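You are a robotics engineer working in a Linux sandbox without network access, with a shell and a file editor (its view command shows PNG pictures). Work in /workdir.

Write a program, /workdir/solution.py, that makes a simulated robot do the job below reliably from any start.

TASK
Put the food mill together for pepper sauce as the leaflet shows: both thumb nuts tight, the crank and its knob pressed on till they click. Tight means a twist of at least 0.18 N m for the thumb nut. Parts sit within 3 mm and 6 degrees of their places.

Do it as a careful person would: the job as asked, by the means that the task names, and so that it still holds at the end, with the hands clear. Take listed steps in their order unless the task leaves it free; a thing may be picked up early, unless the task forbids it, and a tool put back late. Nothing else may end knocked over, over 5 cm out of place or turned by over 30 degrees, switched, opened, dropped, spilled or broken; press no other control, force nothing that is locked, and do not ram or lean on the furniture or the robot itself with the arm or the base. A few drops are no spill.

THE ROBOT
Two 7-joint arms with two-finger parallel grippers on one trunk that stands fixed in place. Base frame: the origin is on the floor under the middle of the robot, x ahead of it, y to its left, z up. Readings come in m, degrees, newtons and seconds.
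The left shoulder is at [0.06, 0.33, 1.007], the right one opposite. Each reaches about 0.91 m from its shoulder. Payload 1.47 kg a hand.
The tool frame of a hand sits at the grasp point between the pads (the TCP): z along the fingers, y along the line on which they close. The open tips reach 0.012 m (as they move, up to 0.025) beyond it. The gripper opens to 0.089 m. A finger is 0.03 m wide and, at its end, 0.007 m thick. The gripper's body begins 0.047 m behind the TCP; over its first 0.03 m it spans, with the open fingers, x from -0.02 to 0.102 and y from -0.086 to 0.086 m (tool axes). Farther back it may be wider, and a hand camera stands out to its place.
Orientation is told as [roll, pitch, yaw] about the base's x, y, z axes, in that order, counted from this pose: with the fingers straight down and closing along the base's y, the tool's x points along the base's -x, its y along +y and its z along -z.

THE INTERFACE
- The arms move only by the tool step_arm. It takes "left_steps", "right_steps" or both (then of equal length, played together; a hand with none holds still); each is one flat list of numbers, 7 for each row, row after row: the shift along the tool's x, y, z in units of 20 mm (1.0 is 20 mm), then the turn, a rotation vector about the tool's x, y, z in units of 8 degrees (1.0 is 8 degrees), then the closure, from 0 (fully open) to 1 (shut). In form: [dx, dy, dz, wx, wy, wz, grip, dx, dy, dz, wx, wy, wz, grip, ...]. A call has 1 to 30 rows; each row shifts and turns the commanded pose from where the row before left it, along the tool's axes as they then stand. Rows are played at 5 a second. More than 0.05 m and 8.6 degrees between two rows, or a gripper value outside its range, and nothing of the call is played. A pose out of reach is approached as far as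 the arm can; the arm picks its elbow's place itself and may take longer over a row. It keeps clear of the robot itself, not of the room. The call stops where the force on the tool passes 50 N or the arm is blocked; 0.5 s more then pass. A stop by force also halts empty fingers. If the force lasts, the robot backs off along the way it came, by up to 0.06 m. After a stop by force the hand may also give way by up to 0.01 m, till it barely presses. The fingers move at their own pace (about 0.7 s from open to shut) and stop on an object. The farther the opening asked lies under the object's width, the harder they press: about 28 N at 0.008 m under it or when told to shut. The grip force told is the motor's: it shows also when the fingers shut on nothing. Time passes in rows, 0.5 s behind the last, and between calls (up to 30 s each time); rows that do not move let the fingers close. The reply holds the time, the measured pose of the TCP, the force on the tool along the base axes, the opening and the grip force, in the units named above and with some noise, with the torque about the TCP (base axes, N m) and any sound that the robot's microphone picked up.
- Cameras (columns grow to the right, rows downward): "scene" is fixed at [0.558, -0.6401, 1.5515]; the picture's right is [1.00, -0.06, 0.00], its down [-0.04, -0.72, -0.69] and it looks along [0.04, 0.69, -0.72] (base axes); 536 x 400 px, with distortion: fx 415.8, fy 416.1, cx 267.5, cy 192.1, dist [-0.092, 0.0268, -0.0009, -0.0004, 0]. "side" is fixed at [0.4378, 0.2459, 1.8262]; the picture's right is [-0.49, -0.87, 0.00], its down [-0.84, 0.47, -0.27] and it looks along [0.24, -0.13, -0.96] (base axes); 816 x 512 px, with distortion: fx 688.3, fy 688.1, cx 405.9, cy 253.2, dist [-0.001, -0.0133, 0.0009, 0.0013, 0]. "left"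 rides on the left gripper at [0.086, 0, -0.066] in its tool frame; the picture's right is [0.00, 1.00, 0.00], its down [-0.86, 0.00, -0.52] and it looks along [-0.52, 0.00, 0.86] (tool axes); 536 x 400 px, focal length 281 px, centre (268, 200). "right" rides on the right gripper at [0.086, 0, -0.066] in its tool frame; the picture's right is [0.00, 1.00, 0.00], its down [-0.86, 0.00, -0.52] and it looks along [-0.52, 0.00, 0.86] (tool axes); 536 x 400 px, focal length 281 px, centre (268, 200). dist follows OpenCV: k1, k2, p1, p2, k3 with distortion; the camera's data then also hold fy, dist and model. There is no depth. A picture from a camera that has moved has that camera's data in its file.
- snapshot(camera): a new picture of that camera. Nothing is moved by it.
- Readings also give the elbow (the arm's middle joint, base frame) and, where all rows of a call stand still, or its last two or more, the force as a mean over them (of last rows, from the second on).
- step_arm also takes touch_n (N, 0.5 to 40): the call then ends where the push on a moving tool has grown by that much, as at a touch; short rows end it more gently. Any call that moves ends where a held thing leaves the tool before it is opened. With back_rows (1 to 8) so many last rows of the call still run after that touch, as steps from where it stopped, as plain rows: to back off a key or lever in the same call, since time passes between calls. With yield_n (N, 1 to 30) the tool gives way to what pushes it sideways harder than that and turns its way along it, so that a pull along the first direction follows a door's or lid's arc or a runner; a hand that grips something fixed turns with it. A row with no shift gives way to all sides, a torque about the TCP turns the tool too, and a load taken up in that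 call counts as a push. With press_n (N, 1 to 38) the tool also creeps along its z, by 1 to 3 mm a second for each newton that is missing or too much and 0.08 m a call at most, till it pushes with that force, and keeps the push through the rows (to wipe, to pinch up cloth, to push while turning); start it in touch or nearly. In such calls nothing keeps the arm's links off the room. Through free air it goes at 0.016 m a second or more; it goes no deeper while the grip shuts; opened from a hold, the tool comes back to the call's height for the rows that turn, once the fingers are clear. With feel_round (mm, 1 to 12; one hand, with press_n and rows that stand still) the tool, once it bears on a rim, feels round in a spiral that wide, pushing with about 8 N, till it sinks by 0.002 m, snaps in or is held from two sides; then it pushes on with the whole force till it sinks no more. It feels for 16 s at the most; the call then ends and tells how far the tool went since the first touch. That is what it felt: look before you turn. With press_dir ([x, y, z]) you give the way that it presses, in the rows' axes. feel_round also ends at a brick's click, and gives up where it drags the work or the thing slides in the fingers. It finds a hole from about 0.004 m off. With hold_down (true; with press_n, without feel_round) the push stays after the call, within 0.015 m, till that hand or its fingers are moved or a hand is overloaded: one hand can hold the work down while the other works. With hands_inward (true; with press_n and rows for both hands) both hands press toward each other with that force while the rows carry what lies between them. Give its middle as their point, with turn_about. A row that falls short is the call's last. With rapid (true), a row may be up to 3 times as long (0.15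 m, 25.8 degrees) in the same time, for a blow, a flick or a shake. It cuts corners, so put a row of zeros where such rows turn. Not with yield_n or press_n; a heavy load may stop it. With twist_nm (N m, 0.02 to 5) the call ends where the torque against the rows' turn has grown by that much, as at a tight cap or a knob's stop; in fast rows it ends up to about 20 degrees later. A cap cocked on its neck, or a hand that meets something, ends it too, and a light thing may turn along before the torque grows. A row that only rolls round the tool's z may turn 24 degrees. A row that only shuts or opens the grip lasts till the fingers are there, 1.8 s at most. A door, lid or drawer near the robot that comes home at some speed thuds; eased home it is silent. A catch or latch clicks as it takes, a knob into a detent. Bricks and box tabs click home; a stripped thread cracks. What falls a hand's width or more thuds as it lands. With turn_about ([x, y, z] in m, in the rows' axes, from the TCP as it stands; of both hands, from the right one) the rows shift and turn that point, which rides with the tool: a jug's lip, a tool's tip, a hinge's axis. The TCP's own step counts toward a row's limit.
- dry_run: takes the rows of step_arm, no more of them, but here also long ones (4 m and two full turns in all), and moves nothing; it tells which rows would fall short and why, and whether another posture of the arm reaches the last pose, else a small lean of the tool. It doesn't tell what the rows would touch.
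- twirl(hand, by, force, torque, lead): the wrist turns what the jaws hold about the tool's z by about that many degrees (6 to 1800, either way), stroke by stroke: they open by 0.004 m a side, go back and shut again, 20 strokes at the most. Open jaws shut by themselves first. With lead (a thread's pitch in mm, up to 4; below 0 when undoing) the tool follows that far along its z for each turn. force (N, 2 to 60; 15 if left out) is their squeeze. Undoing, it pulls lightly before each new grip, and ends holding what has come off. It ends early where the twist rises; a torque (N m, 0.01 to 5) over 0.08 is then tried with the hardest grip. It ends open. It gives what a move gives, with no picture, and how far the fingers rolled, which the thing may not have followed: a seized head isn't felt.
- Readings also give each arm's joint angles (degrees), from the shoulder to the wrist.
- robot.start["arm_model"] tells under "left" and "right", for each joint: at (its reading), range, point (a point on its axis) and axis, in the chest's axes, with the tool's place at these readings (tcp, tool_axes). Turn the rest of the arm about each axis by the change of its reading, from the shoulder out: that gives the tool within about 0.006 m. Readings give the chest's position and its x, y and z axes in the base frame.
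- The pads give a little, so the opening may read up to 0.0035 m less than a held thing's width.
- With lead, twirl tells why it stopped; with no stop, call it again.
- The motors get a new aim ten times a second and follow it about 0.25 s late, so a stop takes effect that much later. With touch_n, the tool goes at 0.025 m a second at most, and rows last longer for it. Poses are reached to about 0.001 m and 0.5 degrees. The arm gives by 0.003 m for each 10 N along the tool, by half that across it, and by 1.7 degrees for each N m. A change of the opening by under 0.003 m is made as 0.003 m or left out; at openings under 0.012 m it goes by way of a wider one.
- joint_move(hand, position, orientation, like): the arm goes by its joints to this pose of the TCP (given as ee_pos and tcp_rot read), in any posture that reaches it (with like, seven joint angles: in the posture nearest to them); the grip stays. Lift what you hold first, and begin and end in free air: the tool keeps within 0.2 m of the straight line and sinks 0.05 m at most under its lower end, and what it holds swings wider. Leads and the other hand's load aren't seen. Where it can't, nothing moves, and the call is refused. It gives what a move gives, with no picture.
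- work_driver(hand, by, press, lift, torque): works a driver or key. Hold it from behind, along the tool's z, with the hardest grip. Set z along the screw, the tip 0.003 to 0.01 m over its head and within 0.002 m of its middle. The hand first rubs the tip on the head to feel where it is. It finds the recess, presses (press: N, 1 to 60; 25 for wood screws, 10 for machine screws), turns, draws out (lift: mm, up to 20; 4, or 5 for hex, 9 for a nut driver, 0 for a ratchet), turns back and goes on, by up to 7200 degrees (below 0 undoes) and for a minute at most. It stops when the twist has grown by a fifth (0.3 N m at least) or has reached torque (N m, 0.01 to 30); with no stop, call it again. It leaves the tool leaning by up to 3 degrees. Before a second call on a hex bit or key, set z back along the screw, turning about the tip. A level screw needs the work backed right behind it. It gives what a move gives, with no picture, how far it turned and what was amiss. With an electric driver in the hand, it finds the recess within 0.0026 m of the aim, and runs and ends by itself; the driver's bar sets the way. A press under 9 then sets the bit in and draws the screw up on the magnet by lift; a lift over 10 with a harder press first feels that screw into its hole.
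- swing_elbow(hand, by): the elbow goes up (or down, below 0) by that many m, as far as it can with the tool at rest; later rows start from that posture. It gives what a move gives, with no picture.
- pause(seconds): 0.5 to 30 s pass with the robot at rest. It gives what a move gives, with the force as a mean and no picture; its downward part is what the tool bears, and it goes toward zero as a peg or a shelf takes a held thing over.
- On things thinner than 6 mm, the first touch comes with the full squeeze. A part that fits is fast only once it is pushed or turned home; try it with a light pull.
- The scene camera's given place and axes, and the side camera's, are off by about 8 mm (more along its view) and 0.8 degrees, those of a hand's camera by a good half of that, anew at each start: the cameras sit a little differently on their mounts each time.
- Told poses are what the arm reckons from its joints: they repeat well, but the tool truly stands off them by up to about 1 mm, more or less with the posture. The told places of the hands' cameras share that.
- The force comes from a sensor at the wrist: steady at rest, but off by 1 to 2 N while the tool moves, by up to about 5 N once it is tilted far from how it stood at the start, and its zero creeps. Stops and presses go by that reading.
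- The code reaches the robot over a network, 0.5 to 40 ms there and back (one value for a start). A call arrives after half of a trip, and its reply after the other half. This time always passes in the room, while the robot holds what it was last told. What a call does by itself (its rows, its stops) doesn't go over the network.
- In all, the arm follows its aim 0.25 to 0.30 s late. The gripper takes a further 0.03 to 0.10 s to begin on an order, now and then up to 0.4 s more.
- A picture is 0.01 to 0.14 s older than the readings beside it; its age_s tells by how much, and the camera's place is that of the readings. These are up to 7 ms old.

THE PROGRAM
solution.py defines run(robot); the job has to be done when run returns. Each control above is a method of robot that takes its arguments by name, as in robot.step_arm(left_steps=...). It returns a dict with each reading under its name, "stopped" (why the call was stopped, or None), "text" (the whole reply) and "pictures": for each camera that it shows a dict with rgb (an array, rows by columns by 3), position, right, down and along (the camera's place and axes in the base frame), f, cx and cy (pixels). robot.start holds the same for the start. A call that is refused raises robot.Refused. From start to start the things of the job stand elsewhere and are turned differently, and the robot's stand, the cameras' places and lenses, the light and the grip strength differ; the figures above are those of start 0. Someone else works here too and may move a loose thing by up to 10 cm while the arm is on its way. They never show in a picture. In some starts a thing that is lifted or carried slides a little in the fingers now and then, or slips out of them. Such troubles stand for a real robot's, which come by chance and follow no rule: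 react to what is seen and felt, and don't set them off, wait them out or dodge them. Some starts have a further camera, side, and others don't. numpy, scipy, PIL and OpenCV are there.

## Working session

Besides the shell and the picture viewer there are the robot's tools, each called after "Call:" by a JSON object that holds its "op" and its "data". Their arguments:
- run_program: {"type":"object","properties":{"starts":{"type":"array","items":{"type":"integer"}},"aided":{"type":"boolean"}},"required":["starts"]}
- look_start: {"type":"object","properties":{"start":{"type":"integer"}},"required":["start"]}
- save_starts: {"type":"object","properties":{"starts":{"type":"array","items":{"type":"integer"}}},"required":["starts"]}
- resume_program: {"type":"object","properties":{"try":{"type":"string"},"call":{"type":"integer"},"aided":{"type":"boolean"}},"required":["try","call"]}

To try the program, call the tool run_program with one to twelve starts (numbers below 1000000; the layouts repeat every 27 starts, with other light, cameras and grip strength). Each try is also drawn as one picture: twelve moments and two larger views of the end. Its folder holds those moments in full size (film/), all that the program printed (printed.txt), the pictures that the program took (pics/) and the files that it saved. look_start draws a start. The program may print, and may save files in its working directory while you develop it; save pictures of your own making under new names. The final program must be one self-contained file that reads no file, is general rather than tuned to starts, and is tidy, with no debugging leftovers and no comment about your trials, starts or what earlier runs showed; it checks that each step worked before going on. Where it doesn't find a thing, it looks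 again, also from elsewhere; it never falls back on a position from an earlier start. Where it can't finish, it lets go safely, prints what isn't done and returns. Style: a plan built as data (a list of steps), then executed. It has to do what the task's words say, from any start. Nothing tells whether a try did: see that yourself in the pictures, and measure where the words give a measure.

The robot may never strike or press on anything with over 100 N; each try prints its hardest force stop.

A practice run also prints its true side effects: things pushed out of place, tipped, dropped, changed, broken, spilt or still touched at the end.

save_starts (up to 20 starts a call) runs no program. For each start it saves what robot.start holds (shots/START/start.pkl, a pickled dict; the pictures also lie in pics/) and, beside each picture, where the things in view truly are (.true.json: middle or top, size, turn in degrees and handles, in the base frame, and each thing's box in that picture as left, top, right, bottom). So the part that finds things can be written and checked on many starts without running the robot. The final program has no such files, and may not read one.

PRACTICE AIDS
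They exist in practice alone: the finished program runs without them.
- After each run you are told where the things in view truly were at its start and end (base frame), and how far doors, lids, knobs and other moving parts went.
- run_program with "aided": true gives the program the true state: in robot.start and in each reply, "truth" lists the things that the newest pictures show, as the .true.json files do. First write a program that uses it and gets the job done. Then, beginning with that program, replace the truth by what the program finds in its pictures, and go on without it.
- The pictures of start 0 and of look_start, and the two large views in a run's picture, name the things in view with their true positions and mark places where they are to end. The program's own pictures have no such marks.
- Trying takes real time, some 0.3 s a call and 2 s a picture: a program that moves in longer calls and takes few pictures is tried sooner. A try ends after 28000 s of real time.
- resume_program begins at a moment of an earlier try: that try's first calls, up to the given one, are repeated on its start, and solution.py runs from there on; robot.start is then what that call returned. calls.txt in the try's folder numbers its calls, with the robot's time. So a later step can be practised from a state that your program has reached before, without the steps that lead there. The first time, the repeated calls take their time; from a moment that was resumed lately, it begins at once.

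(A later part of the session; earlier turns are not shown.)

```bash
cd /workdir && cat src/d_scene.py dev/dbg.py
```

```text
# ---------------------------------------------------------------- where the parts are

TABLE = 0.74
AREA_X, AREA_Y = (0.50, 0.92), (-0.45, 0.53)
FOUND, TRACKED = 0.55, 0.4      # least quality of a match: anywhere on the table, and where it is expected


@dataclass(eq=False)
class Part:
    name: str
    kind: Kind
    pose: np.ndarray = None     # None while its place isn't known
    fitted: bool = False        # it belongs to the mill and moves with the bowl
    clicked: bool = False
    last_seen: tuple = (np.mean(AREA_X), np.mean(AREA_Y))

    def lose(self):
        self.last_seen, self.pose, self.fitted = tuple(self.pose[:2, 3]), None, False


class Relief:
    """The heights of some parts over the work area, widened sideways by a margin."""
    CELL = 0.002
    CORNER, SIZE = np.array([0.2, -0.8]), np.array([500, 800])

    def __init__(self, parts, margin):
        heights = np.full(self.SIZE, TABLE, np.float32)
        for part in parts:
            points = apply(part.pose, part.kind.shape.skin(0.003))
            np.maximum.at(heights, self._cells(points), points[:, 2])
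        across = 2 * round(margin / self.CELL) + 1
        self.heights = cv2.dilate(heights, cv2.getStructuringElement(cv2.MORPH_ELLIPSE, (across, across)))

    def _cells(self, points):
        return tuple(np.clip((points[:, :2] - self.CORNER) / self.CELL, 0, self.SIZE - 1).astype(int).T)

    def below(self, points):
        """Which of the points are clear of the table and the parts, with nothing overhead."""
        return points[:, 2] > self.heights[self._cells(points)]


class Scene:
    """The parts, and what the pictures tell of their poses."""

    def __init__(self, kinds):
        self.parts = {name: Part(name, kind) for name, kind in kinds.items()}
        self.bowl = self.parts["bowl"]
        self.bowl.fitted = True

    def known(self, but=None):
        return [part for part in self.parts.values() if part.pose is not None and part is not but]

    def top(self, but=None):
        """Height of the highest thing on the table."""
        tops = [apply(part.pose, part.kind.shape.corners)[:, 2].max() for part in self.known(but)]
        return max([TABLE + BOWL.height, *tops])

    def others(self, part, view):
        return [view.fingers] + [(other.kind.shape, other.pose) for other in self.known(but=part)]

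    def _best(self, part, view, guesses, slack, axes=np.eye(4), least_shown=0.1):
        """The best of the matches that start from these guesses and have the part's colour."""
        kind, others, best = part.kind, self.others(part, view), Match(None, 0.0, 0.0)
        for guess in guesses:
            match = fit(kind.shape, guess, view, slack, others, axes=axes)
            if match.shown < least_shown or match.quality < best.quality + 0.01:
                continue
            if kind.tint:
                points = apply(match.pose, kind.shape.skin(0.003))
                points = points[view.shows(points, others)]
                if len(points) == 0 or not view.has_tint(points, kind.tint):
                    continue
            best = match
        return best

    def _near(self, part, view, guess, turns, slack, axes=np.eye(4)):
        """The best match near a guess, shifted along the x and y of axes and turned about their z."""
        shape = part.kind.shape
        step = 2 * apart(guess, view.camera) / view.focal
        places = guess[:3, 3] + lattice((-0.012, 0.012, step), (-0.012, 0.012, step), (0, 0, 1)) @ axes[:3, :3].T
        rests = [spin(axes[:3, 2] * turn) @ shift(-guess[:3, 3]) @ guess for turn in turns]
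        spacing = np.ptp(shape.corners, axis=0).max() / 60 + MM
        guesses = search(shape, rests, places, view, [view.fingers], 2, spacing)
        return self._best(part, view, [guess, *guesses], slack, axes)

    def _on_table(self, part, view, guess, span):
        """The best match on the table near a guess, turned by up to span either way."""
        turning = part.kind.repeat > 0
        turns = np.arange(-span, span + 1, 3) if turning else [0]
        return self._near(part, view, guess, turns, (5, 5, 0.2, 0, 0, 5 * turning))

    def spot(self, part, views):
        """Search the whole table for a part. Tells whether it was found."""
        kind, finds = part.kind, []
        size = np.ptp(kind.shape.corners, axis=0).max()
        rests = [yaw(a) for a in np.arange(0, max(kind.repeat, 1), 0.9 / size)]
        for view in views:
            places = lattice((*AREA_X, 0.004), (*AREA_Y, 0.004), (TABLE, TABLE, 1))
            guesses = search(kind.shape, rests, places[view.shows(places)], view, self.others(part, view), 6, size / 12)
            finds.append((self._best(part, view, guesses, (8, 8, 0.2, 0, 0, 8 * (kind.repeat > 0)), least_shown=0.6), view))
        match, view = max(finds, key=lambda find: find[0].quality * min(find[0].shown + 0.15, 1))
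        if match.quality > 0:
            match = self._on_table(part, view, match.pose, kind.repeat / 2)
        if match.quality >= FOUND:
            part.pose = match.pose
        return match.quality >= FOUND

    def track_loose(self, part, view):
        """Correct the pose of a part on the table. Tells whether it is still about there."""
        match = self._on_table(part, view, part.pose, part.kind.repeat / 2)
        if match.quality >= TRACKED:
            part.pose = match.pose
        return match.quality >= TRACKED

    def track_held(self, arm, view):
        """Correct how a part lies in the fingers, where it can slide and swing between the pads."""
        part, axes = arm.load, np.eye(4)
        guess = view.tool @ arm.load_in_tool
        across = unit(np.cross(view.tool[:3, 1], guess[:3, 2]))
        axes[:3, :3] = np.c_[np.cross(across, view.tool[:3, 1]), across, view.tool[:3, 1]]
        match = self._near(part, view, guess, range(-12, 13, 3), (3, 3, 0.3, 2 * (part.kind.repeat > 0), 0, 2), axes)
        if match.quality < TRACKED:
            raise Trouble(f"the {part.name} doesn't show between the fingers")
        part.pose, arm.load_in_tool = match.pose, inv(arm.pose) @ match.pose

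    def move_mill(self, motion):
        for part in self.known():
            if part.fitted:
                part.pose = motion @ part.pose

    def track_mill(self, view):
        """Correct the pose of the bowl and of all that is fitted to it. Tells whether it is still about there."""
        guess = raised(self.bowl.pose, TABLE - self.bowl.pose[2, 3])
        match = self._on_table(self.bowl, view, guess, 6)
        if match.quality >= TRACKED:
            self.move_mill(match.pose @ inv(self.bowl.pose))
        return match.quality >= TRACKED

    def spot_mill(self, view):
        """Search the whole table for the bowl with all that is fitted to it. Tells whether it was found."""
        before = {part: part.pose for part in self.known() if part.fitted}
        for part in before:
            part.pose = None
        found = self.spot(self.bowl, [view])
        motion = self.bowl.pose @ inv(before[self.bowl]) if found else np.eye(4)
        for part, pose in before.items():
            part.pose = motion @ pose
        return found

    def track_fitted(self, part, view):
        """Correct the pose of a part on the mill. Tells whether it shows there."""
        match = self._best(part, view, [part.pose], (1, 1, 0.5, 0, 0, 3 * (part.kind.repeat > 0)))
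        if match.quality >= TRACKED:
            part.pose = match.pose
        return match.quality >= TRACKED


# ======== debugging wrapper (not part of the final program)
import pickle as _pk, time as _tm, traceback as _tb
_N={'food mill bowl':BOWL,'sieve disc':DISC,'mill paddle':PADDLE,'spacer sleeve':SLEEVE,'cross bar':BAR,'thumb nut':NUT,'mill crank':CRANK,'crank knob':KNOB}
_S=dict(t=0,truth=[],log=[],f=None,job=None,n=0,tr=[])
def _d(*a): _S['f'].write(f"{_S['t']:.0f} "+' '.join(str(x) for x in a)+'\n'); _S['f'].flush()
def _v(x,k=1): return '['+' '.join(f'{y:.{k}f}' for y in x)+']'
def _err(part,pose):
    if pose is None: return ''
    c=part.kind.shape.corners; mid=(c.min(0)+c.max(0))/2
    if part.kind is PADDLE: mid[:2]=0
    p=apply(pose,mid); ts=[t for t in _S['truth'] or [] if _N.get(t['name']) is part.kind]
    if not ts: return f'at{_v(pose[:3,3]*1000,0)} yaw{heading(pose[:3,0]):.0f} lean{lean(pose):.1f}'
    t=min(ts,key=lambda t:norm(p-t['centre']))
    return f"e{_v((p-t['centre'])*1000)}"+(f" a{wrap(heading(pose[:3,0])-t['yaw'],part.kind.repeat):.1f}" if part.kind.repeat else '')+(f" lean{lean(pose):.1f}/{t['tilt']}" if lean(pose)>.8 or t['tilt'] else '')
class _R:
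    def __init__(s,r): s.r=r; s.start=r.start; s.Refused=r.Refused
    def __getattr__(s,k):
        def call(**kw):
            r=getattr(s.r,k)(**kw); _S['n']+=1; _S['t']=r.get('time_s',_S['t'])
            if k=='snapshot':
                _S['truth']=r.get('truth'); j=_S['job']; a=j.arms.get(kw['camera']); pic=dict(r['pictures'][kw['camera']])
                _S['log'].append(dict(tag=f"{_S['t']:.0f}s c{_S['n']}",cam=kw['camera'],pic=pic,truth=r.get('truth'),opening=a and a.opening,mount=a and a.mount,pose=a and a.pose,load=a and a.load and (a.load.name,a.load_in_tool),parts={n:(None if p.pose is None else p.pose.copy(),p.fitted) for n,p in j.scene.parts.items()}))
            else:
                side='left' if 'left_steps' in kw or kw.get('hand')=='left' else 'right'
                ex=[l for l in r['text'].split('\n') if not l.startswith(('left_','right_','chest','time_s'))]
                ex=[l.split('; the commanded')[0].replace('the force on the tool changed by as much as was asked','touch').replace('the torque grew by the amount asked','twist')[:200] for l in ex]
                if ex or 'press_n' in kw: _d(f"  c{_S['n']}",side[0],{q:v for q,v in kw.items() if q in('press_n','twist_nm','touch_n')},_v(np.array(r[side+'_ee_pos'])*1000),'F',_v(r[side+'_wrist_force']),'Mz',r[side+'_moment'][2],'w',r[side+'_width'],r[side+'_grip_force'],*ex)
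            return r
        return call
_best0=Scene._best
def _best(self,part,*a,**k): m=_best0(self,part,*a,**k); _S['m']=(part,m); return m
Scene._best=_best
def _wrap(name):
    f=getattr(Scene,name)
    def g(self,*a,**k):
        t=_tm.process_time()
        try: return f(self,*a,**k)
        finally: part,m=_S['m']; _d(f"  v{len(_S['log'])-1}",name,part.name,f'q{m.quality:.2f}/{m.shown:.2f}',_err(part,m.pose),f'{_tm.process_time()-t:.1f}s')
    setattr(Scene,name,g)
for _n in dir(Scene):
    if _n.startswith(('track','spot')): _wrap(_n)
_init0=Job.__init__
def _init(self,robot): _init0(self,robot); _S['job']=self
Job.__init__=_init
_take0=Job.take
def _take(self,part,c): _d('take',part.name,c.arm.side,f'tilt{tilt_of(c.grip):.0f} off{apply(c.grip,[0,0,.017])[0]*1000:.0f} cost{c.cost:.1f}'); return _take0(self,part,c)
Job.take=_take
_print=print
def print(*a):
    _d(f"c{_S['n']}",*a)
    if not a[0].startswith('done'): _S['tr'].append(f"{_S['t']:.0f} "+' '.join(a).strip()[:110])
    j=_S['job']; _S.setdefault('states',{})[_S['n']]=({n:{k:(v.copy() if isinstance(v,np.ndarray) else v) for k,v in vars(p).items() if k!='kind'} for n,p in j.scene.parts.items()},{s:(a.mount,a.closure,a.load and a.load.name,a.load_in_tool) for s,a in j.arms.items()})
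_run0=run
def run(robot):
    _S.update(f=open('dbg.txt','w'),log=[],n=_S.get('n0',0),tr=[]); t=_tm.process_time()
    try: _run0(_R(robot))
    except Exception: _d(_tb.format_exc()); raise
    finally: _pk.dump(_S['log'],open('log.pkl','wb')); _pk.dump(_S.get('states'),open('states.pkl','wb')); _print('\n'.join(_S['tr'][-12:]),f'cpu {_tm.process_time()-t:.0f}s')
def _resume(folder,call,step):
    parts,arms=_pk.load(open(f'/workdir/runs/{folder}/states.pkl','rb'))[call]; del PLAN[:step]; _S['n0']=call
    def init(self,robot):
        _init(self,robot)
        for n,v in parts.items(): vars(self.scene.parts[n]).update(v)
        for s,(m,c,l,h) in arms.items(): a=self.arms[s]; a.mount,a.closure,a.load,a.load_in_tool=m,c,l and self.scene.parts[l],h
    Job.__init__=init
```

```bash
cd /workdir && cat src/a_geom.py
```

```text
"""Put the food mill together: sieve disc, paddle, sleeve, cross bar, thumb nuts, crank, knob.

The parts are found by fitting their outlines to the edges in the hand cameras' pictures.
Lengths are in m and angles in degrees, except that shapes are drawn in mm.
"""
import itertools
from dataclasses import dataclass
from functools import lru_cache

import cv2
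import numpy as np
from numpy.linalg import inv, norm
from scipy.spatial.transform import Rotation

MM = 1e-3
UP = np.array([0.0, 0.0, 1.0])


# ---------------------------------------------------------------- geometry

def unit(v):
    return v / np.maximum(norm(v, axis=-1, keepdims=True), 1e-12)


def wrap(angle, period=360.0):
    return (angle + period / 2) % period - period / 2


def heading(v):
    return np.degrees(np.arctan2(v[1], v[0]))


def shift(p):
    pose = np.eye(4)
    pose[:3, 3] = p
    return pose


def spin(rotvec):
    pose = np.eye(4)
    pose[:3, :3] = cv2.Rodrigues(np.radians(np.asarray(rotvec, float)))[0]
    return pose


def yaw(angle):
    return spin(UP * angle)


def raised(pose, height):
    return shift(UP * height) @ pose


def about(point, motion):
    """The motion, carried out round a point rather than round the origin."""
    return shift(point) @ motion @ shift(-np.asarray(point))


def apply(pose, points):
    return np.asarray(points) @ pose[:3, :3].T + pose[:3, 3]


def rotvec(pose):
    return Rotation.from_matrix(pose[:3, :3]).as_rotvec(degrees=True)


def lean(pose):
    """Angle between a pose's z axis and the vertical."""
    return np.degrees(np.arccos(np.clip(pose[2, 2], -1, 1)))


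def apart(a, b):
    return norm(a[:3, 3] - b[:3, 3])


def angle_between(a, b):
    return norm(rotvec(inv(a) @ b))


def lattice(*spans):
    """All points of a grid, each axis given as (first, last, step)."""
    axes = [np.arange(first, last + step / 2, step) for first, last, step in spans]
    return np.stack(np.meshgrid(*axes), -1).reshape(-1, len(spans))


def between(a, b, step, turn):
    """Poses on the straight way from a to b, at most step and turn apart; the last one is b."""
    w = rotvec(inv(a) @ b)
    n = int(max(apart(a, b) / step, norm(w) / turn)) + 1
    return [shift((b - a)[:3, 3] * i / n) @ a @ spin(w * i / n) for i in range(1, n + 1)]


# ---------------------------------------------------------------- shapes
# A solid is a stack of rings of points, in mm.

def lathe(profile, x=0.0, sides=32):
    a = np.arange(sides) * 2 * np.pi / sides
    return np.array([np.c_[x + r * np.cos(a), r * np.sin(a), np.full(sides, z)] for r, z in profile])


def capped(rings):
    rings = np.array(rings, float)
    ends = np.broadcast_to(rings[[0, -1]].mean(1, keepdims=True), rings[:2].shape)
    return np.concatenate([ends[:1], rings, ends[1:]])


def box(x0, x1, y0, y1, z0, z1):
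    return capped([[(x0, y0, z), (x1, y0, z), (x1, y1, z), (x0, y1, z)] for z in (z0, z1)])


def peg(radius, z0, z1, bevel, x=0.0):
    return lathe([(0, z0), (radius, z0), (radius, z1 - bevel), (radius - bevel, z1), (0, z1)], x, 24)


def plate(half, y0, y1, z0, z1, corner):
    arc = np.radians([0, 30, 60, 90])
    side = [(half, z0)] + [(half + corner * (np.cos(a) - 1), z1 + corner * (np.sin(a) - 1)) for a in arc]
    outline = side + [(-x, z) for x, z in side[::-1]]
    return capped([[(x, y, z) for x, z in outline] for y in (y0, y1)])


class Shape:
    """Solids as one mesh, which tells the edges that show from a given eye point."""

    def __init__(self, *solids):
        quads, edges, neighbours, count = [], [], [], 0
        for solid in solids:
            here = np.asarray(solid) * MM
            ahead = np.roll(here, -1, 1)
            grid = np.stack([here[:-1], ahead[:-1], ahead[1:], here[1:]], 2)
            q = grid.reshape(-1, 4, 3)
            index = count + np.arange(len(q)).reshape(grid.shape[:2])
            count += len(q)
            quads.append(q if np.sum(self._area(q) * q.mean(1)) > 0 else q[:, ::-1])
            edges += [np.stack(pair, 2).reshape(-1, 2, 3)
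                      for pair in ((here[1:-1], ahead[1:-1]), (here[:-1], here[1:]))]
            neighbours += [np.stack(pair, 2).reshape(-1, 2)
                           for pair in ((index[:-1], index[1:]), (index, np.roll(index, 1, 1)))]
        self.quads, self.edges, self.neighbours = map(np.concatenate, (quads, edges, neighbours))
        self.normals, self.middles = unit(self._area(self.quads)), self.quads.mean(1)
        self.sharp = self.normals[self.neighbours].prod(1).sum(1) < 0.8
        self.lengths = norm(self.edges[:, 1] - self.edges[:, 0], axis=1)
        self.corners = np.unique(self.quads.reshape(-1, 3), axis=0)

    @staticmethod
    def _area(quads):
        return np.cross(quads[:, 2] - quads[:, 0], quads[:, 3] - quads[:, 1]) / 2

    def _facing(self, eye):
        return np.sum(self.normals * (eye - self.middles), 1) > 0

    def outline(self, eye, spacing):
        """Evenly spaced points on the visible silhouettes and creases, with the edges' directions."""
        facing = self._facing(eye)[self.neighbours]
        shown = np.flatnonzero((facing[:, 0] != facing[:, 1]) | (self.sharp & facing[:, 0]))
        run = np.cumsum(self.lengths[shown])
        at = np.arange(spacing / 2, run[-1], spacing)
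        i = np.searchsorted(run, at)
        ends = self.edges[shown[i]]
        along = unit(ends[:, 1] - ends[:, 0])
        points = ends[:, 1] - along * (run[i] - at)[:, None]
        seen = ~self.hides(eye, points)
        return points[seen], along[seen]

    def hides(self, eye, points):
        """Which of the points lie behind this shape."""
        q = self.quads[self._facing(eye)] - eye
        triangles = np.concatenate([q[:, :3], q[:, [0, 2, 3]]])
        sides = np.cross(triangles[:, [1, 2, 0]], triangles[:, [2, 0, 1]])
        volume = np.sum(sides[:, 0] * triangles[:, 0], 1)
        real = np.abs(volume) > 1e-13
        sides = (sides[real] / volume[real, None, None]).astype(np.float32)
        a, b, c = (sides[:, k] @ (points - eye).T.astype(np.float32) for k in range(3))
        return np.any((a > -1e-5) & (b > -1e-5) & (c > -1e-5) & (a + b + c > 1.006), 0)

    @lru_cache(maxsize=None)
    def skin(self, spacing):
        """Points that cover the surface, about spacing apart."""
        points = []
        for a, b, c, d in self.quads:
            u = np.linspace(0, 1, int(max(norm(b - a), norm(c - d)) / spacing) + 2)[:, None, None]
            v = np.linspace(0, 1, int(max(norm(d - a), norm(c - b)) / spacing) + 2)[None, :, None]
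            points.append(((a + (b - a) * u) * (1 - v) + (d + (c - d) * u) * v).reshape(-1, 3))
        points = np.concatenate(points)
        return points[np.unique(np.round(points / spacing), axis=0, return_index=True)[1]]


STUD_X, CRANK_PIN_X = 96.3, 63.8


def bowl_shape():
    wall = lathe([(44, 57.3), (54.5, 57.3), (84, 129), (87.1, 129), (87.1, 129.8), (82.4, 129.8),
                  (52.3, 59.3), (44, 59.3), (44, 57.3)], sides=64)
    solids = [wall, box(-12.2, 12.2, 99.5, 183.6, 115, 126)]
    for side in (1, -1):
        solids += [box(side * 84.7, side * 110, -13, 13, 127.5, 130.8), peg(2.6, 129, 149.5, 1, side * STUD_X)]
    leg = capped([lathe([(3.4, z)], x, 12)[0] for x, z in ((100, 7), (88.2, 69), (73, 88))])
    foot = lathe([(0, 0), (5.7, 0), (7.7, 2.5), (7.7, 8.5), (5, 14), (0, 14)], 100, 12)
    return Shape(*solids, *(apply(yaw(a), s) for a in (45, 135, 225, 315) for s in (leg, foot)))


def paddle_shape():
    section = np.array([(10, 0, 0), (47.9, 0, 0), (47.9, 0, 2), (10, 0, 2)])
    blades = [capped([apply(yaw(start + 84.3 * u), section + UP * 17.6 * u) for u in np.linspace(0, 1, 9)])
              for start in (0, 120, 240)]
    return Shape(lathe([(0, 0), (11, 0), (11, 45.3), (5, 45.3), (5, 116.5), (3.5, 118), (0, 118)], sides=24), *blades)


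def bar_shape():
    holes = [lathe([(0, -0.01), (3.5, -0.01), (3.5, 9.81), (0, 9.81)], x, 24) for x in (STUD_X, -STUD_X)]
    boss = lathe([(5.7, 1), (12, 1), (12, 17), (5.7, 17), (5.7, 1)])
    return Shape(box(-109.8, 109.8, -12.9, 12.9, 0, 9.8), boss, *holes)


@dataclass(frozen=True)
class Kind:
    """What a part looks like and where it is gripped. Its origin is on its axis, at its foot."""
    shape: Shape
    width: float = 0.0              # across the place of the grip
    low: float = 0.0                # height over its foot down to which the fingers go
    repeat: int = 0                 # turn after which it looks the same; 0 if it is round
    tint: tuple = None              # how its red, green and blue differ from grey
    azimuths: range = range(0, 360, 15)     # of the grip, round its axis
    offsets: tuple = (0.0,)                 # of the grip, along its x axis

    @property
    def height(self):
        return self.shape.corners[:, 2].max()


BOWL = Kind(bowl_shape(), repeat=360)
DISC = Kind(Shape(lathe([(0, 0), (50.9, 0), (50.9, 2.6), (0, 2.6)], sides=48), peg(5, 1, 23, 1.5)), 0.010, 0.0055)
PADDLE = Kind(paddle_shape(), 0.010, 0.085, repeat=120)
SLEEVE = Kind(Shape(lathe([(6.5, 1.5), (8, 0), (10.5, 0), (10.5, 22), (6.5, 22), (6.5, 1.5)])),
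              0.021, 0.004, tint=(-0.6, -0.2, 0.8))
BAR = Kind(bar_shape(), 0.026, 0.002, repeat=180, azimuths=range(0, 360, 180),
           offsets=tuple(x * MM for x in range(-72, 73, 12)))
NUT = Kind(Shape(lathe([(3, 1.5), (4.5, 0), (7.5, 0), (7.5, 4.8), (13.15, 4.8), (13.15, 15.9), (3, 15.9), (3, 1.5)])),
           0.0265, 0.003, tint=(0.55, 0.25, -0.8))
CRANK = Kind(Shape(peg(11.5, 0, 22.8, 1.5), box(8, 72.2, -6.3, 6.3, 0, 4.7), peg(4, 1, 22.6, 1, CRANK_PIN_X)),
             0.023, 0.007, repeat=360)
KNOB = Kind(Shape(lathe([(0, 0), (12.4, 0), (12.4, 21.6), (14.4, 27), (12, 35.8), (3, 38.7), (0, 38.7)])),
            0.029, 0.010, tint=(0.8, -0.35, -0.45))


def tip_reach(opening):
    """How far the finger tips lie beyond the TCP: their links swing forward as they shut."""
    return np.sqrt(0.055 ** 2 - (opening / 2 - 0.00894) ** 2) - 0.030


@lru_cache(maxsize=None)
def finger_shape(opening):
    """Pads, backing plates and ribs of both fingers, in the tool frame."""
    y, z = opening / 2 / MM, tip_reach(opening) / MM
    plates = [(14.6, 0.1, 2.25, -37.8, -0.6, 2.45), (15.7, 2.25, 7.2, -39, 0.9, 3.7), (7.7, 6.2, 14.1, -38, -8.55, 3.3)]
    return Shape(*(plate(half, side * (y + y0), side * (y + y1), z + z0, z + z1, corner)
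                   for side in (1, -1) for half, y0, y1, z0, z1, corner in plates))


def finger_cover(opening):
    """The fingers and their links with a margin: what lies behind this counts as hidden."""
    y, z = opening / 2 / MM, tip_reach(opening) / MM
    blocks = [(16.5, -0.8, 8.5, z - 60, z + 1.5), (10, 0, 15.5, z - 70, z - 8), (20, -3, 40, -80, z - 45)]
    return Shape(*(box(-half, half, side * (y + y0), side * (y + y1), z0, z1)
                   for side in (1, -1) for half, y0, y1, z0, z1 in blocks))


@lru_cache(maxsize=None)
def hand_skin(opening):
    """Points on the whole gripper, in the tool frame: fingers, knuckles, body and camera."""
    y, z, knuckle = opening / 2 / MM, tip_reach(opening) / MM, 54 + 0.4 * opening / MM
    pairs = [(15, y + 2, y + 7, z - 40, z - 0.5), (8, y + 7, y + 14, z - 40, z - 9),
             (14, y + 2, y + 33, z - 70, z - 40), (14, 20, knuckle, -90, z - 58)]
    fingers = [box(-half, half, side * y0, side * y1, z0, z1) for side in (1, -1) for half, y0, y1, z0, z1 in pairs]
    body = [box(-28, 28, -51, 51, -95, -44), box(-38, 38, -49, 49, -185, -95),
            box(-57, -30, -20, 20, -123, -85), box(30, 110, -13, 13, -130, -64)]
    return np.concatenate([Shape(*fingers).skin(0.006), Shape(*body).skin(0.009)])
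```

```bash
cd /workdir && cat src/b_vision.py src/c_arm.py src/e_grips.py
```

```text
# ---------------------------------------------------------------- seeing

NOMINAL_MOUNT = shift([0.0865, 0, -0.0663]) @ spin([0, -31.14, 0]) @ yaw(90)
EDGE_BINS = 12


class View:
    """A hand camera's picture, with the tool's pose and the opening at which it was taken."""

    def __init__(self, picture, opening, mount):
        told = shift(picture["position"])
        told[:3, :3] = Rotation.from_matrix(np.transpose([picture[k] for k in ("right", "down", "along")])).as_matrix()
        self.tool = told @ inv(NOMINAL_MOUNT)
        self.camera = self.tool @ mount
        self.opening, self.fingers = opening, (finger_cover(opening), self.tool)
        self.focal, self.centre = picture["f"], np.array([picture["cx"], picture["cy"]]) - 0.5
        self.image = cv2.GaussianBlur(np.asarray(picture["rgb"], np.float32), (0, 0), 0.6)
        self.size = np.array(self.image.shape[1::-1])
        self._edge_maps = {}

    def pixels(self, points):
        local = apply(inv(self.camera), points)
        return local[..., :2] / np.maximum(local[..., 2:], 1e-3) * self.focal + self.centre

    def shows(self, points, others=()):
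        """Which points lie in the picture and are not hidden by others (shape, pose)."""
        uv = self.pixels(points)
        seen = np.all((uv > 4) & (uv < self.size - 5), axis=1)
        for shape, pose in others:
            if seen.any():
                back = inv(pose)
                seen[seen] = ~shape.hides(apply(back, self.camera[:3, 3]), apply(back, points[seen]))
        return seen

    def sample(self, uv):
        uv = uv.astype(np.float32)
        return cv2.remap(self.image, uv[..., 0], uv[..., 1], cv2.INTER_CUBIC, borderMode=cv2.BORDER_REPLICATE)

    def nearest_edges(self, uv, normals, reach):
        """For each pixel: the offset along its normal to the likeliest edge, and that edge's weight (0 to 1)."""
        offsets = np.arange(-reach - 1, reach + 1.01, 0.5)
        line = uv[:, None] + offsets[None, :, None] * normals[:, None]
        sideways = (normals[:, ::-1] * [1, -1])[:, None]
        before, on, after = (self.sample(line + k * sideways) for k in (-1, 0, 1))
        profile = (before + on + after) / 3
        across = norm(profile[:, 2:] - profile[:, :-2], axis=2)
        along = norm(after - before, axis=2)[:, 2:-2] / 2
        a, b, c, offsets = across[:, :-2], across[:, 1:-1], across[:, 2:], offsets[2:-2]
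        peak = (b >= a) & (b > c) & (b > 2 * along)
        best = np.argmax(peak * np.sqrt(b) * np.exp(-(offsets / reach) ** 2), 1)
        a, b, c, peak = (x[np.arange(len(best)), best] for x in (a, b, c, peak))
        fine = peak * 0.25 * (a - c) / np.minimum(a - 2 * b + c, -1e-6)
        return offsets[best] + fine, peak * np.clip((b - 4) / 8, 0, 1)

    def edge_map(self, tolerance):
        """By direction and pixel: how surely an edge of that direction lies within tolerance pixels."""
        if tolerance not in self._edge_maps:
            gx, gy = (cv2.Sobel(self.image, -1, *order, scale=1 / 8) for order in ((1, 0), (0, 1)))
            xx, yy, xy = (gx * gx).sum(2), (gy * gy).sum(2), (gx * gy).sum(2)
            strength = np.sqrt(xx + yy)
            sure = np.clip((strength - 4) / 8, 0, 1) * (strength > 0.7 * cv2.dilate(strength, np.ones((3, 3))))
            direction = np.degrees(np.arctan2(2 * xy, xx - yy)) / 2 + 90
            disc = cv2.getStructuringElement(cv2.MORPH_ELLIPSE, (2 * tolerance + 1,) * 2)
            layers = [sure * (np.abs(wrap(direction - k * 180 / EDGE_BINS, 180)) < 16) for k in range(EDGE_BINS)]
            self._edge_maps[tolerance] = np.stack([cv2.blur(cv2.dilate(x, disc), (3, 3)) for x in layers]).astype(np.float16)
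        return self._edge_maps[tolerance]

    def covered(self, things):
        """Mask of the pixels that these things (shape, pose) cover, and of the picture's border."""
        mask = np.ones(self.image.shape[:2], np.uint8)
        mask[1:-1, 1:-1] = 0
        for shape, pose in things:
            quads = apply(pose, shape.quads)
            in_front = ((quads - self.camera[:3, 3]) @ self.camera[:3, 2]).min(1) > 0.005
            for quad in np.round(self.pixels(quads[in_front])).astype(np.int32):
                cv2.fillConvexPoly(mask, quad, 1)
        return cv2.dilate(mask, np.ones((3, 3))) > 0

    def rate(self, points, directions, offsets, hidden, tolerance):
        """For each offset: the share of the outline, shifted by it, that meets edges of the right direction."""
        edges, scores = self.edge_map(tolerance), np.zeros(len(offsets))
        alive = np.arange(len(offsets))
        for every in (max(len(points) // 12, 1), 1):
            placed = points[::every] + offsets[alive, None]
            uv = self.pixels(placed)
            d = self.pixels(placed + MM * directions[::every]) - uv
            layer = np.round(np.arctan2(d[..., 1], d[..., 0]) * EDGE_BINS / np.pi).astype(int) % EDGE_BINS
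            u, v = np.moveaxis(np.clip(np.round(uv), 0, self.size - 1).astype(int), -1, 0)
            scores[alive] = np.where(hidden[v, u], 0.25, edges[layer, v, u]).mean(1, dtype=float)
            alive = alive[scores[alive] >= min(0.4, 0.7 * scores.max())]
        return scores

    def has_tint(self, points, tint):
        """Whether the colour at these points differs from the picture's in the way given."""
        colour = np.median(self.sample(self.pixels(points)[None])[0], 0) / np.median(self.image[::8, ::8], (0, 1))
        chroma = colour / max(colour.mean(), 1e-6) - 1
        return norm(chroma) > 0.12 and unit(chroma) @ unit(np.array(tint)) > 0.85


@dataclass
class Match:
    pose: np.ndarray
    quality: float      # share of the visible outline that lies on edges
    shown: float        # share of the outline that is visible


def fit(shape, pose, view, slack, others=(), reaches=(4, 3, 2, 1.5), axes=np.eye(4)):
    """Move a shape from pose until its outline lies on the picture's edges.

    slack is how far it is expected to move: mm along, then degrees about, the x, y and z of axes.
    """
    slack = np.asarray(slack, float)
    free, basis, state, start = slack > 0, axes[:3, :3], np.zeros(6), pose
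    stiffness = np.diag(1 / slack[free] ** 2)
    for reach in reaches:
        eye = apply(inv(pose), view.camera[:3, 3])
        points, directions = shape.outline(eye, 3 * norm(eye - shape.middles.mean(0)) / view.focal)
        points, directions = apply(pose, points), directions @ pose[:3, :3].T
        margin = np.cross(directions, points - view.camera[:3, 3]) * 2 / view.focal
        seen = view.shows(np.r_[points + margin, points - margin], others).reshape(2, -1).all(0)
        if seen.sum() < 8:
            return Match(pose, 0.0, 0.0)
        points, directions = points[seen], directions[seen]
        uv = view.pixels(points)
        normals = unit(view.pixels(points + 0.1 * MM * directions) - uv)[:, ::-1] * [1, -1]
        gaps, weights = view.nearest_edges(uv, normals, reach)
        moves = [MM * axis for axis in basis.T] + [np.radians(np.cross(axis, points - pose[:3, 3])) for axis in basis.T]
        slopes = np.stack([100 * np.sum((view.pixels(points + move / 100) - uv) * normals, 1) for move in moves], 1)
        slopes, step = slopes[:, free], np.zeros(free.sum())
        for scale in np.geomspace(1.5 * reach, reach / 2.5, 5):
            weighted = slopes.T * weights / (1 + ((gaps - slopes @ step) / scale) ** 2) ** 2
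            step = np.linalg.solve(weighted @ slopes + stiffness, weighted @ gaps - stiffness @ state[free])
        state[free] += step
        pose = shift(basis @ state[:3] * MM) @ about(start[:3, 3], spin(basis @ state[3:])) @ start
    return Match(pose, float(np.mean(weights * (np.abs(gaps - slopes @ step) < 1))), float(seen.mean()))


def camera_mount(view):
    """Where the camera truly sits on the tool, told by where the fingers show in its picture."""
    fingers = finger_shape(view.opening)
    points, directions = fingers.outline(apply(inv(view.tool), view.camera[:3, 3]), 4 * MM)
    offsets = lattice((-14, 14, 1), (-14, 14, 1), (-27, 27, 1.5)) * MM @ view.camera[:3, :3].T
    scores = view.rate(apply(view.tool, points), directions @ view.tool[:3, :3].T, offsets, view.covered([]), 2)
    matches = [fit(fingers, shift(offsets[i]) @ view.tool, view, (9, 9, 9, 1, 1, 1), reaches=(4, 3, 2, 2, 1.5, 1.5))
               for i in np.argsort(-scores)[:6]]
    best = max(matches, key=lambda match: match.quality)
    return Match(inv(best.pose) @ view.camera, best.quality, best.shown)


def search(shape, rests, places, view, others, count, spacing):
    """The likeliest poses of a shape that lies in one of rests (poses at the origin) at one of places.

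    spacing is that of the points on its outline; poses that differ by less count as one.
    """
    hidden, found = view.covered(others), []
    for rest in rests:
        points, directions = shape.outline(apply(inv(rest), view.camera[:3, 3] - places.mean(0)), spacing)
        scores = view.rate(apply(rest, points), directions @ rest[:3, :3].T, places, hidden, 3)
        found += [(scores[i], shift(places[i]) @ rest) for i in np.argsort(-scores)[:40] if scores[i] > 0.3]
    picked = []
    for _, pose in sorted(found, key=lambda item: -item[0]):
        if len(picked) == count:
            break
        if all(apart(pose, other) > 2 * spacing or angle_between(pose, other) > 20 for other in picked):
            picked.append(pose)
    return picked
# ---------------------------------------------------------------- moving

FULL_OPENING = 0.0888
TOOL_AT_ZERO = np.diag([-1.0, 1, -1, 1])
ELBOW_UP = [0, 10, 0, 100, 0, 60, 0]
UPPER_ARM, FOREARM, WRIST_OFFSET, WRIST_TO_TCP = 0.2977, 0.3511, 0.076, 0.2468


class Trouble(Exception):
    """Something didn't go as it should."""


def attitude(azimuth, tilt):
    """Fingers down and leaning toward azimuth by tilt, with the camera on that side."""
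    return yaw(azimuth) @ spin([0, -tilt, 0]) @ np.diag([1.0, -1, -1, 1])


def tilt_of(tool):
    return np.degrees(np.arctan2(tool[2, 0], -tool[2, 2]))


class Arm:
    """One arm with its gripper and camera, and the part that it holds."""

    def __init__(self, robot, side):
        self.robot, self.side = robot, side
        self.shoulder = np.add(robot.start["chest position"], robot.start["arm_model"][side]["point"][0])
        self.home = shift(self.shoulder * [1, 1.25, 1] + [0.44, 0, 0.03]) @ attitude(0, 10)
        self.mount = None
        self.closure = 0.0
        self.load, self.load_in_tool = None, None
        self._read(robot.start)
        self.aim = self.pose

    def _read(self, reply):
        pose = shift(reply[f"{self.side}_ee_pos"])
        pose[:3, :3] = Rotation.from_euler("xyz", reply[f"{self.side}_tcp_rot"], degrees=True).as_matrix()
        self.pose = pose @ TOOL_AT_ZERO
        self.opening = reply[f"{self.side}_width"]
        self.force = np.array(reply[f"{self.side}_wrist_force"])
        self.stopped = reply["stopped"]
        heard = " ".join(line for line in reply["text"].splitlines() if line.startswith("heard"))
        self.heard_click = "snap" in heard or "click" in heard
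        if self.load:
            self.load.pose = self.pose @ self.load_in_tool

    def strain(self, pose):
        """How awkward a pose of the tool is for this arm; infinite if it is out of reach."""
        x, y, z = (self.shoulder - pose[:3, 3]) @ pose[:3, :3]
        out, up = np.hypot(x, y) - WRIST_OFFSET, -z - WRIST_TO_TCP
        stretch, roll = np.hypot(out, up), abs(heading([-x, y]))
        if not 0.2 < stretch < UPPER_ARM + FOREARM - 0.004 or roll > 135:
            return np.inf
        to_elbow = np.degrees(np.arccos((FOREARM ** 2 + stretch ** 2 - UPPER_ARM ** 2) / (2 * FOREARM * stretch)))
        if heading([up, out]) - to_elbow < 25:      # the wrist would straighten and flip over
            return np.inf
        return (roll / 70) ** 2 + max(stretch - 0.615, 0) / 0.015

    def unfold(self):
        """Go to the home pose by the joints, elbow up."""
        angles = Rotation.from_matrix((self.home @ TOOL_AT_ZERO)[:3, :3]).as_euler("xyz", degrees=True)
        self._read(self.robot.joint_move(hand=self.side, position=self.home[:3, 3].tolist(),
                                         orientation=angles.tolist(), like=ELBOW_UP))
        self.aim = self.pose

    def follow(self, poses, **options):
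        """Play one row for each pose, going on from the last aim. Tells whether the call was stopped."""
        rows = []
        for pose in poses:
            step = inv(self.aim) @ pose
            move, turn = np.round(step[:3, 3], 4), np.round(rotvec(step), 2)
            self.aim = self.aim @ shift(move) @ spin(turn)
            rows.append([*(move / 0.02), *(turn / 8), self.closure])
        for first in range(0, len(rows), 30):
            steps = {f"{self.side}_steps": np.ravel(rows[first:first + 30]).tolist()}
            self._read(self.robot.step_arm(**steps, **options))
            if self.stopped:
                self.aim = self.pose
                return True
        return False

    def move(self, *goals, within=0.002):
        """Go through free air by way of these poses, and make sure of the last one."""
        for _ in range(3):
            self.aim = self.pose
            way = [pose for a, b in zip((self.pose, *goals), goals) for pose in between(a, b, 0.035, 8)]
            if self.follow(way + [goals[-1]]):
                raise Trouble(f"the {self.side} arm was stopped: {self.stopped}")
            goals = goals[-1:]
            if apart(self.pose, goals[0]) < within and angle_between(self.pose, goals[0]) < 1:
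                return
        if apart(self.pose, goals[0]) > 0.005 or angle_between(self.pose, goals[0]) > 3:
            raise Trouble(f"the {self.side} arm doesn't reach its aim")

    def feel(self, *goals, force):
        """Go slowly by way of these poses until something pushes back. Tells whether it did."""
        self.aim = self.pose
        way = [pose for a, b in zip((self.pose, *goals), goals) for pose in between(a, b, 0.004, 2)]
        return self.follow(way, touch_n=force)

    def set_opening(self, opening):
        closure = float(np.clip(1 - opening / FULL_OPENING, 0, 1))
        if closure != self.closure:
            self.closure = closure
            self.follow([self.aim])

    def look(self):
        """Take a picture. The first one also tells how the camera sits on the tool."""
        picture = self.robot.snapshot(camera=self.side)["pictures"][self.side]
        if self.mount is None:
            mount = camera_mount(View(picture, self.opening, NOMINAL_MOUNT))
            if mount.quality < 0.4:
                raise Trouble(f"the {self.side} camera doesn't show its fingers clearly")
            self.mount = mount.pose
        return View(picture, self.opening, self.mount)
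# ---------------------------------------------------------------- choosing grips

SPARE = 0.018       # by which the fingers open wider than a part
HEADROOM = 0.02     # between what is carried and the highest thing on the table
TILTS = range(0, 41, 5)


@lru_cache(maxsize=None)
def grip(kind, azimuth, tilt, offset=0.0):
    """The tool's pose in the frame of a part that it holds."""
    tool = attitude(azimuth, tilt) @ shift([0, 0, 0.008 - tip_reach(kind.width)])
    lowest = apply(tool, finger_shape(kind.width).corners)[:, 2].min()
    return shift([offset, 0, kind.low - lowest]) @ tool


def poke(azimuth, tilt):
    """The tool's pose when the lowest spot of its shut fingers is at the origin."""
    corners = apply(attitude(azimuth, tilt), finger_shape(0.0).corners)
    return shift(-corners[corners[:, 2] < corners[:, 2].min() + 0.3 * MM].mean(0)) @ attitude(azimuth, tilt)


@dataclass
class Carry:
    cost: float
    arm: Arm
    grip: np.ndarray
    goal: np.ndarray


class Planner:
    """Chooses the arm and the grip for handling a part, within reach and clear of all other parts."""

    def __init__(self, scene, arms, part):
        self.arms, self.part, self.kind = arms, part, part.kind
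        self.tight, self.roomy, self.wide = (Relief(scene.known(but=part), m) for m in (0.004, 0.010, 0.030))
        self.ceiling = scene.top(but=part) + HEADROOM

    def cost(self, arm, tool, opening, foot):
        """Of bringing the tool down to a pose from above; foot is the height of what it carries there."""
        strain = max(arm.strain(tool), arm.strain(raised(tool, max(self.ceiling - foot, 0.02))))
        if strain == np.inf:
            return strain
        hand = apply(tool, hand_skin(opening))
        if not self.tight.below(hand).all():
            return np.inf
        return strain + 2 * (not self.roomy.below(hand).all())

    def grip_cost(self, arm, pose, hold):
        return self.cost(arm, pose @ hold, self.kind.width + SPARE, pose[2, 3])

    def carry(self, start, goal, twist=0):
        """The best way to take the part from start to goal and to twist it there, if there is one."""
        kind, options = self.kind, []
        for arm, tilt, offset in itertools.product(self.arms, TILTS, kind.offsets):
            picks = {a: self.grip_cost(arm, start, grip(kind, a, tilt, offset)) for a in kind.azimuths}
            for a in sorted(picks, key=picks.get)[:len(picks) if kind.repeat else 1]:
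                hold = grip(kind, a, tilt, offset)
                for turn in range(0, 360, kind.repeat or 15) if picks[a] < np.inf else ():
                    end = goal @ yaw(turn)
                    put = max(self.grip_cost(arm, end @ yaw(-t), hold) for t in {0, twist})
                    ease = abs(tilt - 20) / 15 + abs(offset) / 0.015 + angle_between(start, end) / 120
                    options.append(Carry(picks[a] + put + ease, arm, hold, end))
        return min((option for option in options if option.cost < np.inf), key=lambda o: o.cost, default=None)

    def free_poses(self, near):
        """Poses at which the part can stand on the table with room round it, the nearest first."""
        places = lattice((0.57, 0.78, 0.03), (-0.36, 0.42, 0.03), (TABLE, TABLE, 1))
        for place in sorted(places, key=lambda place: norm(place - near[:3, 3])):
            for turn in range(0, 360, 45) if self.kind.repeat else (0,):
                points = apply(shift(place + UP * MM) @ yaw(turn), self.kind.shape.skin(0.009))
                on_table = np.all((points[:, :2] > (AREA_X[0] + 0.03, AREA_Y[0] + 0.03)) & (points[:, 1:2] < AREA_Y[1] - 0.03))
                if on_table and self.wide.below(points).all():
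                    yield shift(place) @ yaw(turn)

    def relay(self, goal, twist):
        """A way to take the part to a place on the table from which it can be taken to goal."""
        for pose in self.free_poses(near=self.part.pose):
            first = self.carry(self.part.pose, pose)
            second = first and self.carry(pose, goal, twist)
            if second and second.cost < 5:
                return first
        raise Trouble(f"no arm can take the {self.part.name} to its place")

    def strokes(self):
        """Arm, tilt, first azimuth and length of the longest strokes by which the part can be turned clockwise."""
        place, options = shift(self.part.pose[:3, 3]), []
        for arm, tilt in itertools.product(self.arms, TILTS):
            ahead = 15 * round(heading(place[:3, 3] - arm.shoulder) / 15)
            for half in range(0, 121, 15):
                if max(self.grip_cost(arm, place, grip(self.kind, ahead + a, tilt)) for a in (half, -half)) == np.inf:
                    break
                if half >= 30:
                    options.append((2 * half - 2 * tilt, arm, tilt, ahead + half, 2 * half))
        if not options:
            raise Trouble(f"no arm can turn the {self.part.name}")
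        return max(options, key=lambda option: option[0])[1:]

    def push(self):
        """The arm, and its tool's pose from the part's top, with which to push on the part."""
        top, options = shift(self.part.pose[:3, 3] + UP * self.kind.height), []
        for arm, tilt, azimuth in itertools.product(self.arms, TILTS, range(-30, 91, 15)):
            cost = self.cost(arm, top @ poke(azimuth, tilt), 0.0, top[2, 3])
            options.append((cost + abs(tilt - 10) / 15 - azimuth / 45, arm, poke(azimuth, tilt)))
        cost, arm, tool = min(options, key=lambda option: option[0])
        if cost == np.inf:
            raise Trouble(f"no arm can push on the {self.part.name}")
        return arm, tool
```

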